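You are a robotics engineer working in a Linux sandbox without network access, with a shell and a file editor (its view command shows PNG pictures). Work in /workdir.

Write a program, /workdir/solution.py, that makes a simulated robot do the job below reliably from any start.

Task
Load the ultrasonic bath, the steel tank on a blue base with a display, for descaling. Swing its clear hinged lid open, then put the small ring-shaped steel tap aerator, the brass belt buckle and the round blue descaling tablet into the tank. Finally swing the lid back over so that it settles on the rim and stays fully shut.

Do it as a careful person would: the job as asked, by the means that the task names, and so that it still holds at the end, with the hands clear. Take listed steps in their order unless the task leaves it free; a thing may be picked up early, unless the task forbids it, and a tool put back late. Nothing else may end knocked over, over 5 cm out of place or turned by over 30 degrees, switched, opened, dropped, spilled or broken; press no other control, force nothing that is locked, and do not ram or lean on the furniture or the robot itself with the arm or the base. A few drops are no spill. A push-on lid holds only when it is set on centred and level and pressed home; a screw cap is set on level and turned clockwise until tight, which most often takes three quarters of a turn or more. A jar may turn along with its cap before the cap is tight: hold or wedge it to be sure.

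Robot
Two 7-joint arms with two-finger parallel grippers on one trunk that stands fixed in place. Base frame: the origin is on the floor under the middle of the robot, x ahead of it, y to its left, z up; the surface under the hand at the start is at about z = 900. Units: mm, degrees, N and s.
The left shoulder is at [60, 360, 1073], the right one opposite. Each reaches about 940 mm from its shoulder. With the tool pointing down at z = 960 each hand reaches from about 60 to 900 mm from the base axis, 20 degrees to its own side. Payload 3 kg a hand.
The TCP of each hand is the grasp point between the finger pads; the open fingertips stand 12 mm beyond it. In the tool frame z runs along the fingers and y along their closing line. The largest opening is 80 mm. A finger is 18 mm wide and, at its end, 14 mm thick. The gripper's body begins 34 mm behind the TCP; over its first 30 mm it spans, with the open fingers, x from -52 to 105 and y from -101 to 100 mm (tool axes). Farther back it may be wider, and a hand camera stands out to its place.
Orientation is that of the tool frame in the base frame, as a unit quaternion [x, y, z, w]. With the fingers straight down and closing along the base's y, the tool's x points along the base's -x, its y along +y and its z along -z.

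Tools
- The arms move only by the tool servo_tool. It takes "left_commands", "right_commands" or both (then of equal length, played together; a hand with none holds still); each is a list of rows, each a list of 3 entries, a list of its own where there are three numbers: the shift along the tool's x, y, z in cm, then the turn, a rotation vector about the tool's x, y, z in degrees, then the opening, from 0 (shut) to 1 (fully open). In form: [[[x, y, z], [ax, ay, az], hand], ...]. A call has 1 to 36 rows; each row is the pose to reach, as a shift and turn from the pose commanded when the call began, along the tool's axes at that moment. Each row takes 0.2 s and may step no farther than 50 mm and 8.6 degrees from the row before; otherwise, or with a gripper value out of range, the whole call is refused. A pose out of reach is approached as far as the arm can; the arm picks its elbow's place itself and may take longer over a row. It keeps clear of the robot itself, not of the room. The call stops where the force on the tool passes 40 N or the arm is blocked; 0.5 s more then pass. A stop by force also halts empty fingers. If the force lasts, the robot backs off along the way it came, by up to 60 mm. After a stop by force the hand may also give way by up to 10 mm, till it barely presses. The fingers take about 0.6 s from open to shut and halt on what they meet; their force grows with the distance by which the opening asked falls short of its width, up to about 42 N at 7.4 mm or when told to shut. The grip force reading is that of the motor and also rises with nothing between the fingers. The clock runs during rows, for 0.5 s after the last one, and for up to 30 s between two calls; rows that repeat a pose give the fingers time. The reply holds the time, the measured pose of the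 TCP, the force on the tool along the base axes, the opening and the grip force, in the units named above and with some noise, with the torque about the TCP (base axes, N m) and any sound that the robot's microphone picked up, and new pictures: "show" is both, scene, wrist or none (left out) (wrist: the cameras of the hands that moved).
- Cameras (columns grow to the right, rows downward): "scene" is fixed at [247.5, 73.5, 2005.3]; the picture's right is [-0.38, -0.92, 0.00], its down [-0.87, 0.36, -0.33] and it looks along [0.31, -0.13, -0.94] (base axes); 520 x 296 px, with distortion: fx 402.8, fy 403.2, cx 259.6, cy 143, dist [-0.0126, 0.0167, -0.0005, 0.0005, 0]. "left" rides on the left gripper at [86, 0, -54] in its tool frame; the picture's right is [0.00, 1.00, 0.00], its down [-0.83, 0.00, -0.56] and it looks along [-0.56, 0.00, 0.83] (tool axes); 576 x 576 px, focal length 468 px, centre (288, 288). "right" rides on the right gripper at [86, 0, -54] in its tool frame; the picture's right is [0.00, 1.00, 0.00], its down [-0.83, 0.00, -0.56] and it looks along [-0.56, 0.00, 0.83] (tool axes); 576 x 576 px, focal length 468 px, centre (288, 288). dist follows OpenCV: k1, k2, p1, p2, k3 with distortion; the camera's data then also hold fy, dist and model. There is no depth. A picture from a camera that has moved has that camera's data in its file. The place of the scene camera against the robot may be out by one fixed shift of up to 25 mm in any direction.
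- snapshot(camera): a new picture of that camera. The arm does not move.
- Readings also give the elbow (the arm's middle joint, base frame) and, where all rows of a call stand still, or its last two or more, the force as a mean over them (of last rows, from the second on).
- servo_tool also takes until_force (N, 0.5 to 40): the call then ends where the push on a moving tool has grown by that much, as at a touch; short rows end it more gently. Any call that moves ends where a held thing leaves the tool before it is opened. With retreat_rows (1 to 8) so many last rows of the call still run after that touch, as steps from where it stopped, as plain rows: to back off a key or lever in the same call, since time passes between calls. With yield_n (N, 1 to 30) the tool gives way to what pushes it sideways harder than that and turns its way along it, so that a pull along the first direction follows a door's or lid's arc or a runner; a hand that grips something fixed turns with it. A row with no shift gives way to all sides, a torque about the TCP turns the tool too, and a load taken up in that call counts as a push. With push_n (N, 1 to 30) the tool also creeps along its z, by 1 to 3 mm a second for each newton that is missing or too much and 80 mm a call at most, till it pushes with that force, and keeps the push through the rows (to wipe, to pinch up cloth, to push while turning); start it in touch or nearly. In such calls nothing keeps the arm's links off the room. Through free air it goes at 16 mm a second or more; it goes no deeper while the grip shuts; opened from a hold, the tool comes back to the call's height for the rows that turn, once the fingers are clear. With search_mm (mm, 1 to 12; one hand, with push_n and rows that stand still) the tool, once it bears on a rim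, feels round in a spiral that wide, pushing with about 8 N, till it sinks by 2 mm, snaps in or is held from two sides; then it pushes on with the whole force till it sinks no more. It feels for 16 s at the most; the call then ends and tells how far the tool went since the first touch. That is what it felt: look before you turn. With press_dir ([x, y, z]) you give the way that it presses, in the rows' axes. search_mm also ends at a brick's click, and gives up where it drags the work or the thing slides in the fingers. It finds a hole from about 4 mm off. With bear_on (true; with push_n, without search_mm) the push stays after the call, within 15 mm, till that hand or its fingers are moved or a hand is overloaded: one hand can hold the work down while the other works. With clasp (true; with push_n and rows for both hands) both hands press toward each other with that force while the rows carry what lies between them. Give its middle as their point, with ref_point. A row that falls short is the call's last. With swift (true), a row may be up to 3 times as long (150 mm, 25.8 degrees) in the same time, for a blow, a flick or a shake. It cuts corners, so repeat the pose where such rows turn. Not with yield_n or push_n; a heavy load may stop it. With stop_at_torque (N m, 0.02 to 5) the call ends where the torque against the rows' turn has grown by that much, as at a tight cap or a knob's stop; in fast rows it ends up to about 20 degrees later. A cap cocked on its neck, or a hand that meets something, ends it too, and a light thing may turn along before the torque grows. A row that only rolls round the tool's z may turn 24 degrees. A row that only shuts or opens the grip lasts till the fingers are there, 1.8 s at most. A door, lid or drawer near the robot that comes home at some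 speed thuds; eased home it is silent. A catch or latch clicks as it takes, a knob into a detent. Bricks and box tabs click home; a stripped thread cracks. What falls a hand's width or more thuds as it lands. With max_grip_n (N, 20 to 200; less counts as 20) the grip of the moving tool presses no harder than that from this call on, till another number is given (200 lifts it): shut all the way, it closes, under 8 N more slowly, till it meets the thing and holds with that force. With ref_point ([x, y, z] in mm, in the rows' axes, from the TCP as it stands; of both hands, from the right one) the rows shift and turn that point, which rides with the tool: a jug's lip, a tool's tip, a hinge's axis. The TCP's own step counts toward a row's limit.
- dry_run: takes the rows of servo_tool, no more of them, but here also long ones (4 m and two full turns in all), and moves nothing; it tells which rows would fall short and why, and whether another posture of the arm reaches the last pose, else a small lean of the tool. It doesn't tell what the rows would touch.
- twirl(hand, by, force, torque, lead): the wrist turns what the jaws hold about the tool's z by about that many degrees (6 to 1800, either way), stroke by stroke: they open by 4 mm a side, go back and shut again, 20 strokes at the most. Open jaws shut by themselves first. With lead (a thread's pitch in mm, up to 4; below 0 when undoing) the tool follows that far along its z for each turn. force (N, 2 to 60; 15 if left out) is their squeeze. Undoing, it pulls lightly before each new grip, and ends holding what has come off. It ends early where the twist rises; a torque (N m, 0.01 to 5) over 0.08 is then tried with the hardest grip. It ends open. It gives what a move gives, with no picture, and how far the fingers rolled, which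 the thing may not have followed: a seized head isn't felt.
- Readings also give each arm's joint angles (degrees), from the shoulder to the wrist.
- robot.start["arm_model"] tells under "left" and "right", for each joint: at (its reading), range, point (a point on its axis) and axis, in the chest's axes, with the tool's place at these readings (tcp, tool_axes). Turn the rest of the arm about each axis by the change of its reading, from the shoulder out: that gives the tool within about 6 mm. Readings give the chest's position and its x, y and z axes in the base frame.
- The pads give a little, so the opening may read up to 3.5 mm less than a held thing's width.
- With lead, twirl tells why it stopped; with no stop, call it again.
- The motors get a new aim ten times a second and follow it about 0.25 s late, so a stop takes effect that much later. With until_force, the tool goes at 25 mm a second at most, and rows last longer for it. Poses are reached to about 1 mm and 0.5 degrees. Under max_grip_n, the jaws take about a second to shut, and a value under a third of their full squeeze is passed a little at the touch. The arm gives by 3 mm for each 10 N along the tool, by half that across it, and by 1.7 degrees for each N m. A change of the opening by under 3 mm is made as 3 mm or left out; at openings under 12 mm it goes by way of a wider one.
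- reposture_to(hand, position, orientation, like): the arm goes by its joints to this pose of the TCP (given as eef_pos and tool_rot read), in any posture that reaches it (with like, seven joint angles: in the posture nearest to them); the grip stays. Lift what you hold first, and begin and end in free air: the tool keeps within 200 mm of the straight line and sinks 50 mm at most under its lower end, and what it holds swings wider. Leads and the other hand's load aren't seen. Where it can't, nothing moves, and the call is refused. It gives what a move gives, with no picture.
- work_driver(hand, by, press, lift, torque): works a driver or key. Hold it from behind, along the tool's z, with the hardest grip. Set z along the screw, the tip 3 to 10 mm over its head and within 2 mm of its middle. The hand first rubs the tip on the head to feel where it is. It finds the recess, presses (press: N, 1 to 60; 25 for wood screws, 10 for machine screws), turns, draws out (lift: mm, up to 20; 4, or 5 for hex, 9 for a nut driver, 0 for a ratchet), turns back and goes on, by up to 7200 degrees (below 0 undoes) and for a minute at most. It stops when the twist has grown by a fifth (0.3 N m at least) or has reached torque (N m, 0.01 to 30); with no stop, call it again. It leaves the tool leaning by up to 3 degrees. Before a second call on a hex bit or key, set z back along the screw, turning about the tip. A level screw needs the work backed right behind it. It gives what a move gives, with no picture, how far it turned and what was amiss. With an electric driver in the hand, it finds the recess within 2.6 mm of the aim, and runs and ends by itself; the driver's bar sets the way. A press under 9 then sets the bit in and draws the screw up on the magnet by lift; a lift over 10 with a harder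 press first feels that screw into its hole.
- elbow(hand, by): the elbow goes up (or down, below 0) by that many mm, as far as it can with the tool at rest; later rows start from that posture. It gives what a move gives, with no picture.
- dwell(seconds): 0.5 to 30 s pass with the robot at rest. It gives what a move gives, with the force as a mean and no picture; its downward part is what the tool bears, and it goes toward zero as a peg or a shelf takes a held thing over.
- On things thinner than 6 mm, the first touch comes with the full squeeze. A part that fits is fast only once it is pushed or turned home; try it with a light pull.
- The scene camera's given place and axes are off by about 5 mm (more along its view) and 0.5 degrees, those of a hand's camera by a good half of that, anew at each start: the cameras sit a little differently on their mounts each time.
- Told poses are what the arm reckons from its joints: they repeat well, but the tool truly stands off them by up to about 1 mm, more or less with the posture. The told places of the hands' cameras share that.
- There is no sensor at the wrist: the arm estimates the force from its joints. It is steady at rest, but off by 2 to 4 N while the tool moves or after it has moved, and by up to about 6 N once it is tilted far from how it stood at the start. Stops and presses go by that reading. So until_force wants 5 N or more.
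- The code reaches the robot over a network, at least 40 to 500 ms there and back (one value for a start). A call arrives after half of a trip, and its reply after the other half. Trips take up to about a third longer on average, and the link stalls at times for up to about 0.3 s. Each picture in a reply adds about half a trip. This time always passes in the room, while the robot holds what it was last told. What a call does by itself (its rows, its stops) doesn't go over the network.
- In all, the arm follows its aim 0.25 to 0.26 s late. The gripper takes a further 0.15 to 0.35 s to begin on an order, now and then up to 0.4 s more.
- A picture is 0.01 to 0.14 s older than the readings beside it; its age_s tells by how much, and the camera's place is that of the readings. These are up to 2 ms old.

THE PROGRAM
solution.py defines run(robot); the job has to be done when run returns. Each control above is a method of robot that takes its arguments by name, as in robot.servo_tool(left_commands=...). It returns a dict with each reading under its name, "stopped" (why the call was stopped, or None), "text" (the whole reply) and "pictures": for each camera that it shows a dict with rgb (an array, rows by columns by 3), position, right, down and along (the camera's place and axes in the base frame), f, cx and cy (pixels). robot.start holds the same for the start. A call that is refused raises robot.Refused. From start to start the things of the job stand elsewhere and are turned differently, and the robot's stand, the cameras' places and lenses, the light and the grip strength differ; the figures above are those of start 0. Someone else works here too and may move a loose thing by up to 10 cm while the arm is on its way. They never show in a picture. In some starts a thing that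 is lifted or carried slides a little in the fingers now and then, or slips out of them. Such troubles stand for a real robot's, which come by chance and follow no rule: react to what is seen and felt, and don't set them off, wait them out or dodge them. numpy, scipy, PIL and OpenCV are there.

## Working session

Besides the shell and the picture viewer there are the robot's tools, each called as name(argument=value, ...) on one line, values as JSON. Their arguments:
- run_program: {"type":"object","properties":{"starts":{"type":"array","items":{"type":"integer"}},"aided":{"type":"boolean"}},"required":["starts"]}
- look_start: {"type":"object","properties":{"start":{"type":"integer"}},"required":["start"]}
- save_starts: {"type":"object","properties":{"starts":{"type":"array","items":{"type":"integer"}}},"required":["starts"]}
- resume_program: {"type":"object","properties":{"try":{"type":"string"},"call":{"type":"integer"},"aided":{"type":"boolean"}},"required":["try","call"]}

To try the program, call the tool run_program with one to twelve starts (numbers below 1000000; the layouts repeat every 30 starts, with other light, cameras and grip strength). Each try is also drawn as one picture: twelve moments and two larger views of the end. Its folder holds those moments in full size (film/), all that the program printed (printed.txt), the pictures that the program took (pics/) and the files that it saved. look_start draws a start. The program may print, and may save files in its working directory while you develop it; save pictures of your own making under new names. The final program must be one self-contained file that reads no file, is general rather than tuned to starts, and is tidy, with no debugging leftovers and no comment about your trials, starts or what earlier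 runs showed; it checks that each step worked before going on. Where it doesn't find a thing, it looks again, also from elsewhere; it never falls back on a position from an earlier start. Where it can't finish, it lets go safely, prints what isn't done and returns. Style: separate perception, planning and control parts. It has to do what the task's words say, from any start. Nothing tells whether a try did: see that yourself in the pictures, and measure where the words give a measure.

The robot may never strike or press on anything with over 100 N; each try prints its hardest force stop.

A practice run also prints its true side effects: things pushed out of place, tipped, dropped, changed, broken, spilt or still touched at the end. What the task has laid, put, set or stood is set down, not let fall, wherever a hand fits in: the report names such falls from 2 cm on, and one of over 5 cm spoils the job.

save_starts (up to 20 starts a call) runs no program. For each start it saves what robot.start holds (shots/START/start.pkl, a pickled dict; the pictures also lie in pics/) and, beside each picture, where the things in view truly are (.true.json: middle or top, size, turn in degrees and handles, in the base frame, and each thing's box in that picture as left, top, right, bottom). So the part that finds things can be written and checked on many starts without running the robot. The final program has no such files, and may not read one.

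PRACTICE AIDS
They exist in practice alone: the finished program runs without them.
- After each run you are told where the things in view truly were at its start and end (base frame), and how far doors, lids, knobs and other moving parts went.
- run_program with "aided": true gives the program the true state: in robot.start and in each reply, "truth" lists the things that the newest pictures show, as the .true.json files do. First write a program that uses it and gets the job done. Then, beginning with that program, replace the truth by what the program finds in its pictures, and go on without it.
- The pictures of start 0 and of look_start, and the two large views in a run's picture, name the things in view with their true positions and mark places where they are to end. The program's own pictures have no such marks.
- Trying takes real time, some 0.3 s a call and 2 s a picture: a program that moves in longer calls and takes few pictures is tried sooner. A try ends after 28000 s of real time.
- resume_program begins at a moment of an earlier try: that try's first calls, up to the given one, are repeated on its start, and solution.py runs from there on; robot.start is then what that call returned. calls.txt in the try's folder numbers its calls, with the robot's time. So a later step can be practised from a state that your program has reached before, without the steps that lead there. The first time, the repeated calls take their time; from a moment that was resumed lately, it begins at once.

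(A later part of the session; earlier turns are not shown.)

View /workdir/view/m.jpg

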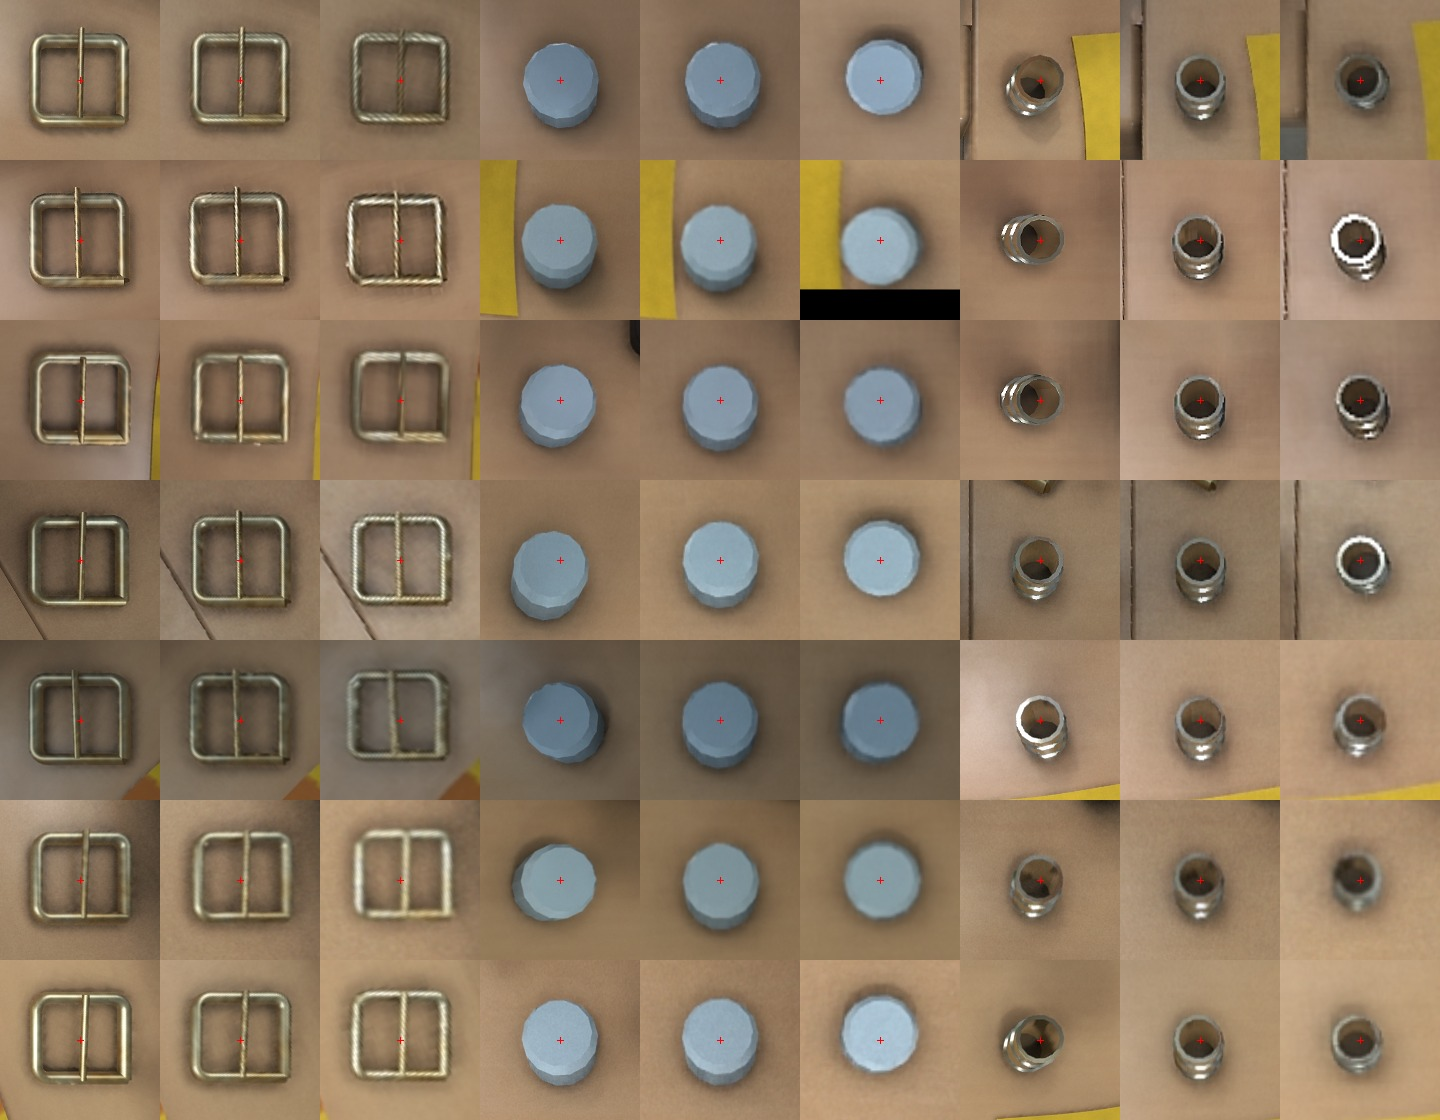

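```bash
cd /workdir && ls . dev src && cat src/a_head.py && cat src/b_perc1.py
```

```text
.:
dev
pics
runs
shots
solution.py
src
start0
view

dev:
cal0.py
data.py
e1.py
e2.py
e3.py
e4.py
kin.py
lib.py
mont.py
rect.py
sheet.py
sheet2.py
t1.py
t2.py

src:
a_head.py
b_perc1.py
"""Load the ultrasonic bath: open its lid, put three things in, and shut the lid again.

Parts: geometry (the known shapes), perception (pictures to places), planning (places to
hand poses), control (poses to motions) and the job that strings them together.
Units are mm, degrees and N, in the robot's base frame unless stated otherwise.
"""
import itertools
import math
from dataclasses import dataclass, field

import cv2
import numpy as np
from scipy import ndimage
from scipy.spatial.transform import Rotation


# ======================================================================================
# Geometry
# ======================================================================================

COUNTER_Z = 900.0
HANDS = ('left', 'right')
UP = np.array([0.0, 0.0, 1.0])
TOOL_DOWN = np.diag([-1.0, 1.0, -1.0])

# The hand, in its tool frame.
FULL_OPENING = 80.0
TIP_BEYOND_TCP = 12.0
CAMERA_PLACE = np.array([86.0, 0.0, -54.0])
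CAMERA_AXES = np.array([[0.0, 1.0, 0.0], [-0.827, 0.0, -0.562], [-0.562, 0.0, 0.827]])
PAD_OUTLINE = np.array([
    (9.1, 49.5, -6.4), (8.9, 49.5, 7.7), (8.6, 49.5, 9.3), (6.3, 40.3, 11.0),
    (2.3, 40.3, 11.7), (2.0, 40.3, 9.7), (-2.0, 40.0, 11.0), (-5.5, 40.0, 10.7),
    (-7.7, 40.0, 8.3), (-8.4, 40.0, 5.0), (-4.8, 40.0, 0.5), (-8.8, 40.3, 0.5),
    (-8.7, 40.3, -6.0), (-8.8, 48.6, -6.3), (8.7, 48.6, -6.1)])

# The bath, in its own frame: origin on the counter under the tank's middle, x to the hinge.
TANK_FLOOR, TANK_RIM = 54.0, 136.0
TANK_INSIDE, TANK_OUTSIDE, TANK_CORNER = (91.0, 65.0), (96.0, 70.0), 21.0
PANEL_X, PANEL_Z = -97.0, 46.0
HINGE = np.array([76.0, 0.0, 146.0])
LID_OPEN = 105.0
TAB_WIDTH = 60.0
TAB_GRIP = np.array([-165.0, 0.0, -4.0])
TAB_CORNERS = np.array(list(itertools.product((-169.5, -142.5), (-30.0, 30.0), (-7.5, -0.5))))


def turn(axis, degrees):
    return Rotation.from_euler(axis, degrees, degrees=True).as_matrix()


def tool_axes(yaw=0.0, tilt=0.0, roll=0.0):
    """A tool pointing down, its fingers rolled to the left, tilted ahead, then yawed."""
    return turn('z', yaw) @ turn('y', -tilt) @ turn('x', roll) @ TOOL_DOWN


def grid(*axes):
    return np.stack(np.meshgrid(*axes, indexing='ij'), -1).reshape(-1, len(axes))


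def wrap(degrees, period=360.0):
    return (degrees + period / 2) % period - period / 2


@dataclass
class Bath:
    x: float
    y: float
    yaw: float

    @property
    def origin(self):
        return np.array([self.x, self.y, COUNTER_Z])

    def to_base(self, points):
        return np.asarray(points, float) @ turn('z', self.yaw).T + self.origin

    def to_own(self, points):
        return (np.asarray(points, float) - self.origin) @ turn('z', self.yaw)

    def on_lid(self, points, angle):
        """Points given from the hinge with the lid shut, in the base frame at this lid angle."""
        return self.to_base(HINGE + np.asarray(points) @ turn('y', angle).T)


# ======================================================================================
# Perception
# ======================================================================================

class View:
    """A hand camera's picture with the camera's place, corrected by its measured mount."""

    def __init__(self, picture, tcp, mount):
        self.rgb = np.ascontiguousarray(picture['rgb'], np.uint8)
        self.focal = float(picture['f'])
        self.centre = np.array([picture['cx'], picture['cy']]) - 0.5
        told = np.array([picture['right'], picture['down'], picture['along']], float)
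        tool = told.T @ CAMERA_AXES
        self.origin = np.asarray(tcp) + tool @ CAMERA_PLACE + mount[:3] @ told
        self.axes = turn('z', mount[3]) @ told
        self.log = np.log(self.rgb.astype(np.float32) + 8.0)
        self.gray = np.log(self.rgb.astype(np.float32).mean(-1) + 8.0)
        self.clear = np.zeros(self.gray.shape, np.float32)
        self.clear[2:-2, 2:-2] = 1.0
        self.clear[400:, :150] = self.clear[400:, -150:] = 0.0

    def project(self, points):
        local = (np.asarray(points, float) - self.origin) @ self.axes.T
        return self.centre + self.focal * local[..., :2] / np.maximum(local[..., 2:], 1.0)

    def read(self, image, points):
        return sample(image, self.project(points))

    def sees(self, points):
        return self.read(self.clear, points) > 0.99

    def onto_plane(self, pixel, z):
        ray = np.append((pixel - self.centre) / self.focal, 1.0) @ self.axes
        return self.origin + ray * (z - self.origin[2]) / ray[2]


class Plan:
    """A level grid of points at one height, for looking at a picture as if from above."""

    def __init__(self, low, high, z, step):
        self.low, self.step = np.array(low, float), step
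        xs, ys = (np.arange(low[k], high[k], step) for k in range(2))
        self.points = grid(xs, ys, [z]).reshape(len(xs), len(ys), 3)

    def place(self, row, column):
        return self.low + self.step * np.array([row, column])


def sample(image, pixels):
    """The image's values at these pixels, of any array shape; zero outside the picture."""
    flat = np.clip(pixels.reshape(-1, 2), -9, 9999).astype(np.float32)
    padded = np.pad(flat, ((0, -len(flat) % 1024), (0, 0))).reshape(-1, 1024, 2)
    values = cv2.remap(image, padded, None, cv2.INTER_LINEAR)
    return values.reshape(-1, *image.shape[2:])[:len(flat)].reshape(pixels.shape[:-1] + image.shape[2:])


def gradient(image, sigma):
    smooth = cv2.GaussianBlur(image, (0, 0), sigma)
    return np.stack([cv2.Sobel(smooth, cv2.CV_32F, 1, 0), cv2.Sobel(smooth, cv2.CV_32F, 0, 1)], -1) / 8


def outline_points(corners, spacing):
    """Points along a closed polygon, and the direction of the polygon at each."""
    points, directions = [], []
    for a, b in zip(corners, np.roll(corners, -1, 0)):
        count = max(1, round(np.linalg.norm(b - a) / spacing))
        points += [a + (b - a) * (k + 0.5) / count for k in range(count)]
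        directions += [(b - a) / np.linalg.norm(b - a)] * count
    return np.array(points), np.array(directions)


def climb(score, start, steps, rounds=4):
    """Maximise score (of an array of parameter rows) on ever finer grids round start."""
    best, steps = np.array(start, float), np.array(steps, float)
    offsets = grid(*[(-1, 0, 1)] * len(best))
    for _ in range(rounds):
        for _ in range(6):
            trials = best + offsets * steps
            values = score(trials)
            best = trials[np.argmax(values)]
            if not offsets[np.argmax(values)].any():
                break
        steps = steps / 2
    return best, float(values.max())


def measure_mount(picture):
    """The camera's offset on the hand (shift along its axes, roll), from the open pads' outline.

    Returns the offset and how well the outline fits, from 0 to 1."""
    gray = np.log(picture['rgb'].astype(np.float32).mean(-1) + 8.0)
    centre = np.array([picture['cx'], picture['cy']]) - 0.5
    points, normals = [], []
    for side in (1, -1):
        on_pad, along = outline_points((PAD_OUTLINE * [1, side, 1] - CAMERA_PLACE) @ CAMERA_AXES.T, 1.0)
        way = along[:, :2] * on_pad[:, 2:] - on_pad[:, :2] * along[:, 2:]
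        points.append(on_pad)
        normals.append(side * way[:, ::-1] * [-1, 1] / np.linalg.norm(way, axis=1, keepdims=True))
    points, normals = np.vstack(points), np.vstack(normals)

    def scorer(sigma):
        slope = gradient(gray, sigma)

        def score(mounts):
            local = points - mounts[:, None, :3]
            flat = (local[..., 0] + 1j * local[..., 1]) / local[..., 2] * np.exp(1j * np.radians(mounts[:, 3:]))
            pixels = centre + picture['f'] * np.stack([flat.real, flat.imag], -1)
            return np.tanh((sample(slope, pixels) * normals).sum(-1) * sigma / 0.2).mean(-1)
        return score

    shifts = np.arange(-9.0, 9.1, 1.0)
    trials = grid(shifts, shifts, np.arange(-8.0, 8.1, 2.0), [0.0])
    rough, _ = climb(scorer(3.0), trials[np.argmax(scorer(3.0)(trials))], (0.5, 0.5, 1.0, 0.4), 2)
    return climb(scorer(1.2), rough, (0.2, 0.2, 0.4, 0.2), 3)


def panel_pattern(x, y):
    """The brightness of the bath's control panel from above: two keys and a lit display."""
    x, y = np.abs(x - PANEL_X), np.abs(y)
    value = np.zeros(x.shape, np.float32)
    value[(x < 10) & (y < 25)] = -0.7
    value[(x < 8) & (y < 19)] = 0.7
    value[(x < 10) & (np.abs(y - 70) < 12)] = 1.0
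    return value, ((x < 15) & (y < 96)).astype(np.float32)


def find_bath(view, near=None):
    """The bath's place from its control panel, with a score up to 1; None where it isn't seen."""
    if near is None:
        plan, yaws = Plan((300, -600), (1050, 600), COUNTER_Z + PANEL_Z, 3.0), np.arange(-40, 41, 5.0)
    else:
        middle = near.to_base((PANEL_X, 0, 0))[:2]
        plan, yaws = Plan(middle - 220, middle + 220, COUNTER_Z + PANEL_Z, 3.0), near.yaw + np.arange(-20, 21, 5.0)
    top = view.read(cv2.GaussianBlur(view.gray, (0, 0), 1.0), plan.points)
    blue = view.read(view.log[..., 2] - view.log[..., 0], plan.points)
    seen = view.sees(plan.points)
    best, guess = -1.0, None
    for yaw in yaws:
        half = np.abs(turn('z', yaw)[:2, :2]) @ (15, 96) // plan.step + 1
        offsets = grid(*[np.arange(-h, h + 1) * plan.step for h in half], [0.0]) @ turn('z', yaw)
        value, mask = (a.reshape((2 * half + 1).astype(int)) for a in panel_pattern(offsets[:, 0] + PANEL_X, offsets[:, 1]))
        value, mask = (value - value[mask > 0].mean()) * mask, mask / mask.sum()
        spread = cv2.filter2D(top * top, -1, mask) - cv2.filter2D(top, -1, mask) ** 2
        match = cv2.filter2D(top, -1, value * mask) / np.sqrt((np.maximum(spread, 0) + 0.02) * (value ** 2 * mask).sum())
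        match[(cv2.filter2D(seen.astype(np.float32), -1, mask) < 0.97) | (cv2.filter2D(blue, -1, mask) < 0)] = -1
        if match.max() > best:
            best, guess = match.max(), (*plan.place(*np.unravel_index(match.argmax(), match.shape)), yaw)
    if best < 0.45:
        return None, float(best)
    return fit_panel(view, guess), float(best)


def fit_panel(view, guess):
    """Refine the panel's middle and yaw by the outlines of its keys and of its display."""
    slope = gradient(view.gray, 1.0)
    points, normals = [], []
    for middle, half, sign in ((70, 11.5, 1), (-70, 11.5, 1), (0, 25, -1)):
        box = np.array([(-1, -1, 0), (1, -1, 0), (1, 1, 0), (-1, 1, 0)]) * (9.7, half, 0)
        edge, along = outline_points(box, 1.5)
        inward = np.cross(UP, along)
        height = 44.0 if sign < 0 else 44.0 + 4.0 * (inward[:, 0] < 0.5)
        points.append(edge + (0, middle, 0) + np.outer(height + 0 * edge[:, 0], UP))
        normals.append(sign * inward)
    points, normals = np.vstack(points), np.vstack(normals)

    def score(poses):
        turns = turn('z', poses[:, 2:]).transpose(0, 2, 1)
        placed = points @ turns + np.column_stack([poses[:, :2], np.full(len(poses), COUNTER_Z)])[:, None]
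        pixels = view.project(placed)
        across = view.project(placed + normals @ turns) - pixels
        across /= np.linalg.norm(across, axis=-1, keepdims=True)
        return np.tanh((sample(slope, pixels) * across).sum(-1) / 0.3).mean(-1)

    trials = guess + grid(np.arange(-4, 4.1, 1.0), np.arange(-3, 3.1, 1.0), np.arange(-4, 4.1, 1.0))
    (x, y, yaw), _ = climb(score, trials[np.argmax(score(trials))], (0.5, 0.5, 0.5))
    middle = np.array([x, y, 0]) - turn('z', yaw) @ (PANEL_X, 0, 0)
    return Bath(float(middle[0]), float(middle[1]), float(yaw))
```

```bash
cd /workdir && cat dev/lib.py && cat dev/e3.py && cat dev/e4.py && cat dev/data.py dev/t2.py dev/mont.py dev/kin.py
```

```text
import numpy as np, json, math
from scipy.spatial.transform import Rotation as Rot
np.set_printoptions(precision=1, suppress=True, linewidth=200)
DOWN = np.diag([-1.0, 1.0, -1.0])
def rot(axis, deg):
    return Rot.from_euler(axis, deg, degrees=True).as_matrix()
def ori(yaw=0, tilt=0, roll=0, spin=0):
    return rot('z', yaw) @ rot('y', -tilt) @ rot('x', roll) @ rot('z', spin) @ DOWN
class Bot:
    def __init__(s, robot):
        s.r = robot; s.last = robot.start; s.open = {h: min(1.0, robot.start[h+'_gripper_width']/79.5) for h in ('left', 'right')}
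        s.cmd = {h: s.meas(h) for h in ('left', 'right')}; s.dirty = {'left': True, 'right': True}
    def meas(s, h):
        return np.array(s.last[h+'_eef_pos'], float), Rot.from_quat(s.last[h+'_tool_rot']).as_matrix()
    def pose(s, h):
        return s.cmd[h]
    def grip(s, h, g, n=3, **kw):
        s.open[h] = g
        s.last = s.r.servo_tool(**{h+'_commands': [[[0, 0, 0], [0, 0, 0], g]]*n}, **kw); s.say(h)
    def rows(s, h, way, step=40, turn=7.5, grip=None):
        p0, R0 = s.pose(h); p, R = p0, R0; out = []
        g = s.open[h] if grip is None else grip
        for q, Q in way:
            q = np.asarray(q, float)
            w = Rot.from_matrix(R.T @ Q).as_rotvec()
            n = max(1, math.ceil(max(np.linalg.norm(q-p)/step, np.degrees(np.linalg.norm(w))/turn)))
            for k in range(1, n+1):
                pk = p+(q-p)*k/n; Rk = R @ Rot.from_rotvec(w*k/n).as_matrix()
                out.append((pk, Rk))
            p, R = q, Q
        return out
    def rel(s, h, poses, g):
        p0, R0 = s.pose(h)
        return [[(R0.T@(p-p0)/10).tolist(), np.degrees(Rot.from_matrix(R0.T@R).as_rotvec()).tolist(), float(g)] for p, R in poses]
    def move(s, h, way, step=40, turn=7.5, grip=None, hold=0, say=True, **kw):
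        poses = s.rows(h, way, step, turn); poses += [poses[-1]]*hold
        if grip is not None: s.open[h] = grip
        while poses:
            part, poses = poses[:36], poses[36:]
            k = dict(kw)
            if poses: k.pop('show', None)
            s.last = s.r.servo_tool(**{h+'_commands': s.rel(h, part, s.open[h])}, **k)
            s.cmd[h] = part[-1]
            if s.last['stopped'] or 'out of reach' in s.last['text']:
                s.cmd[h] = s.meas(h); break
        if say: s.say(h, way[-1])
        return s.last
    def say(s, h, goal=None):
        p, R = s.meas(h); L = s.last
        e = '' if goal is None else f"err {p-np.asarray(goal[0])} {np.degrees(Rot.from_matrix(R.T@goal[1]).magnitude()):.1f}"
        extra = [l for l in L['text'].split('\n') if not l.startswith(('left_', 'right_', 'chest', 'time_s', 'left joints', 'right joints'))]
        print(f"t{L['time_s']} {h} {p} {e} F{L[h+'_contact_force']} M{L[h+'_moment']} w{L[h+'_gripper_width']} g{L[h+'_finger_force']} q{L[h+'_joint angles']} stop={L['stopped']} {extra}")
    def truth(s, name):
        t = s.last.get('truth') or s.r.start['truth']
        if isinstance(t, dict): t = t['things']
        return next((x for x in t if x['name'] == name), None)
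def cam_at(target, dist, R):
    along = R @ np.array([-0.562, 0, 0.827])
    return np.asarray(target, float)-dist*along-R@np.array([86, 0, -54.]), R
def run(robot):
    b = Bot(robot)
    T = {t['name']: t for t in robot.start['truth']}
    piv = np.array(T['ultrasonic bath lid']['pivot']); c = np.array(T['ultrasonic bath']['top']); c[2] = 0
    h = 'left'
    b.move('right', [([400, -330, 1200], ori())])
    def at(phi, pitch, back=1):
        R = ori(0, 90-pitch)
        return piv+rot('y', phi)@np.array([-165, 0, -4.])-back*R[:, 2], R
    def lid(): t=b.truth('ultrasonic bath lid'); print('   lid', t and (t['now'], t['pivot']))
    b.move(h, [at(0, 40, 70)], show='wrist')
    b.move(h, [at(0, 40)], step=15, hold=2, show='wrist')
    b.grip(h, 0, max_grip_n=20); b.grip(h, 0, 5)
    for phi in (15, 30, 45, 60, 75, 90, 105):
        b.move(h, [at(p, 40) for p in np.arange(phi-12, phi+1, 3)], hold=2, show='wrist'); lid()
    b.grip(h, 1, show='wrist'); lid()
    b.move(h, [at(105, 40, 100)], show='both'); lid()
    def pick(h, name, yaw, w, tilt=0, zt=915):
        p = np.array(T[name]['centre']); R = ori(0, 0, 0, yaw)@rot('y', tilt)
        b.move(h, [([p[0]-30, p[1], 1150], ori()), ([p[0], p[1], 1100], R)], grip=1)
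        b.move(h, [([p[0], p[1], 990], R)], show='wrist')
        b.move(h, [([p[0], p[1], 935], R)], grip=w/80, show='wrist')
        b.move(h, [([p[0], p[1], 908], R)], step=3, until_force=6, show='wrist')
        q = b.meas(h)[0]
        b.move(h, [([p[0], p[1], q[2]+zt], R)], hold=2)
        b.grip(h, 0, max_grip_n=30); b.grip(h, 0, 5, show='wrist')
        b.move(h, [([p[0], p[1], 1100], R)], step=25, show='wrist')
        print(b.truth(name))
    def put(h, name, p, R):
        b.move(h, [([p[0], p[1], 1100], R)], step=30, show='wrist')
        b.move(h, [([p[0], p[1], 1040], R)], step=15, show='wrist')
        b.move(h, [(p, R)], step=4, until_force=6, show='both')
        print(b.truth(name), b.truth('ultrasonic bath'))
        q = b.meas(h)[0]; b.move(h, [(q+[0, 0, 2], R)], hold=2)
        b.grip(h, (b.last[h+'_gripper_width']+10)/80, show='wrist')
        b.move(h, [([p[0], p[1], 1120], R)], step=15, show='wrist')
        print(b.truth(name), b.truth('ultrasonic bath'))
    pick('left', 'tap aerator', -90, 50, zt=4)
    put('left', 'tap aerator', c+[-15, 45, 995], ori(0, 0))
    pick('left', 'brass belt buckle', 20, 72, zt=1)
    put('left', 'brass belt buckle', c+[-10, -30, 960], ori(0, 0, -18))
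    b.move('left', [([450, 300, 1200], ori())])
    pick('right', 'descaling tablet', 0, 65, zt=4)
    put('right', 'descaling tablet', c+[-15, 36, 960], ori(0, 10, 20))
    b.move('right', [([400, -330, 1200], ori())])
    b.move(h, [at(105, 40, 100)], grip=1, show='wrist'); lid()
    b.move(h, [at(105, 40)], step=15, hold=2, show='wrist'); lid()
    b.grip(h, 0, max_grip_n=20); b.grip(h, 0, 5)
    for phi in (90, 75, 60, 45, 30, 15, 0):
        b.move(h, [at(p, 40) for p in np.arange(phi+12, phi-1, -3)], hold=2, show='wrist'); lid()
    b.grip(h, 1, show='wrist'); lid()
    b.move(h, [at(0, 40, 70)]); b.move(h, [([560, 80, 1200], ori())], show='both'); lid()
import pickle
def run(robot):
    b = Bot(robot); rec = []
    T = {t['name']: t for t in robot.start['truth']}
    rng = np.random.default_rng(int(abs(robot.start['left_eef_pos'][0]*10)))
    def keep(tag, r):
        for t in r.get('truth', []):
            if t['name'] in ('tap aerator', 'brass belt buckle', 'descaling tablet', 'ultrasonic bath lid'): T[t['name']] = t
        for h in ('left', 'right'):
            if h in r['pictures']: rec.append(dict(tag=tag, hand=h, pic=r['pictures'][h], tcp=r[h+'_eef_pos'], rot=r[h+'_tool_rot'], truth=dict(T), seen=[t['name'] for t in r.get('truth', [])]))
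    def go(h, way, tag=None, **k):
        b.cmd[h] = b.meas(h)
        r = b.move(h, way, say=False, **(dict(show='wrist', hold=1) if tag else {}), **k)
        if r['stopped'] or 'out of reach' in r['text']: b.say(h, way[-1])
        if tag: keep(tag, r)
    keep('start', robot.start)
    go('right', [([430, -200, 1330], ori(0, -12))], 'survey')
    go('left', [([430, 170, 1330], ori(0, -12))], 'survey')
    c = np.array(T['ultrasonic bath lid']['pivot'])*[1, 1, 0]-[76, 0, 0]
    park = {'left': ([400, 340, 1250], ori()), 'right': ([400, -340, 1250], ori())}
    go('right', [park['right']], 'park')
    go('left', [(c+[-150, 0, 1150], ori())], 'bath')
    for name in ('tap aerator', 'brass belt buckle', 'descaling tablet'):
        if name not in T: print('unseen', name); continue
        p = np.array(T[name]['centre']); h = 'left' if p[1] > 20 else 'right'
        o = 'right' if h == 'left' else 'left'
        if np.linalg.norm(b.meas(o)[0]-park[o][0]) > 20: go(o, [park[o]], 'park')
        go(h, [([p[0]-75, p[1], 1110], ori())], 'look '+name)
        p = np.array(T[name]['centre']); d = p-c
        near = d[0] > -190 and abs(d[1]) < 230
        yaw = (-90 if d[1] > 0 else 90) if (near and d[0] > -140) else rng.uniform(-25, 25) if near else rng.uniform(-70, 70)
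        go(h, [([p[0], p[1], 1100], ori(yaw)), ([p[0], p[1], 985], ori(yaw))], 'hover '+name)
        go(h, [([p[0], p[1], 1110], ori(yaw)), ([min(p[0], 560), p[1], 1130], ori())])
    pickle.dump(rec, open('rec.pkl', 'wb'))
import pickle, glob, numpy as np
def records(pattern='runs/006_start*/rec.pkl'):
    for f in sorted(glob.glob(pattern), key=lambda s:int(s.split('start')[1].split('/')[0])):
        yield f.split('/')[1], pickle.load(open(f,'rb'))
import sys; sys.path.insert(0,'dev')
from data import *
exec(open('src/a_head.py').read()+open('src/b_perc1.py').read())
np.set_printoptions(precision=1,suppress=True,linewidth=200)
rows=[]
for name,rec in records():
    M={h:np.array([np.r_[measure_mount(r['pic'])] for r in rec if r['hand']==h][:5]) for h in HANDS}
    m={h:np.median(M[h][:,:4],0) for h in HANDS}
    out=f"{name} spread {np.ptp(M['left'][:,:4],axis=0)} {np.ptp(M['right'][:,:4],axis=0)} minq {min(M['left'][:,4].min(),M['right'][:,4].min()):.2f}"
    row=[]
    for r in rec:
        v=View(r['pic'],r['tcp'],m[r['hand']]); piv=r['truth']['ultrasonic bath lid']['pivot']
        if r['tag']=='bath':
            b,sc=find_bath(v); out+=f" bath {np.array([b.x-piv[0]+76,b.y-piv[1],b.yaw])} {sc:.2f}"
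        for n in ('tap aerator','brass belt buckle','descaling tablet'):
            if n not in r['truth']: continue
            t=r['truth'][n]; c=np.array(t['centre'])
            want = r['tag'].endswith(n) or (r['tag']=='survey' and (r['hand']=='left')==(c[1]>20))
            if want:
                z={'t':916,'b':904,'d':914}[n[0]]
                g=grid(np.arange(-40,40,.5),np.arange(-40,40,.5),[0]).reshape(160,160,3)
                P=g@turn('z',t['yaw'] if n[0]=='b' else 0).T+[c[0],c[1],z]
                im=v.read(v.rgb,P)[::-1,::-1,::-1].copy(); cv2.drawMarker(im,(80,80),(0,0,255),0,6)
                row.append(((n[0],r['tag'][0]),im))
    print(out); row.sort(key=lambda a:a[0]); row=[a[1] for a in row]
    rows.append(np.hstack(row+[np.zeros_like(row[0])]*(9-len(row))))
cv2.imwrite('view/m.jpg',np.vstack(rows[:7]),[1,92])
import sys, cv2, numpy as np
# mont.py out cols size files...
out, cols, size = sys.argv[1], int(sys.argv[2]), int(sys.argv[3])
ims=[]
for f in sys.argv[4:]:
    im=cv2.imread(f)
    if 'scene' not in f and 'film' not in f and 'view/' not in f: im=im[::-1,::-1].copy()
    s=size/im.shape[1]; im=cv2.resize(im,None,fx=s,fy=s,interpolation=cv2.INTER_AREA if s<1 else cv2.INTER_CUBIC)
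    cv2.putText(im,f.split('/')[-1][:-4]+' '+(f.split('/')[1] if f.count('/')>1 else ''),(3,14),0,0.45,(0,0,255),1)
    ims.append(im)
H=max(i.shape[0] for i in ims)
ims=[np.pad(i,((0,H-i.shape[0]),(0,size-i.shape[1]),(0,0))) for i in ims]
while len(ims)%cols: ims.append(np.zeros_like(ims[0]))
cv2.imwrite(out,np.vstack([np.hstack(ims[i:i+cols]) for i in range(0,len(ims),cols)]),[1,92])
import pickle, numpy as np
from scipy.spatial.transform import Rotation as Rot
from scipy.optimize import least_squares
AM=pickle.load(open('/workdir/shots/0/start.pkl','rb'))['arm_model']
CH=np.array([0,0,1073.])
def rod(a,t):
    K=np.array([[0,-a[2],a[1]],[a[2],0,-a[0]],[-a[1],a[0],0]]); return np.eye(3)+np.sin(t)*K+(1-np.cos(t))*K@K
def fk(h,q,full=False):
    m=AM[h]; R=np.eye(3); t=np.zeros(3); pts=[]; axs=[]
    for i in range(7):
        a=np.array(m['axis'][i]); a=a/np.linalg.norm(a); p=np.array(m['point'][i])
        pts.append(R@p+t+CH); axs.append(R@a)
        Q=rod(a,np.radians(q[i]-m['at'][i])); t=R@(p-Q@p)+t; R=R@Q
    P=R@np.array(m['tcp'])+t+CH; T=R@np.array(m['tool_axes']).T
    return (P,T,np.array(pts),np.array(axs)) if full else (P,T)
def ik(h,p,R,q0=None):
    m=AM[h]; q0=np.array(m['at'] if q0 is None else q0,float); rg=np.array(m['range'])
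    def f(q):
        P,T=fk(h,q); return np.r_[P-p,Rot.from_matrix(T@R.T).as_rotvec()*230,(q-q0)*0.002]
    s=least_squares(f,np.clip(q0,rg[:,0]+.1,rg[:,1]-.1),bounds=(rg[:,0],rg[:,1]),max_nfev=60)
    return s.x,np.linalg.norm(s.fun[:6])
```

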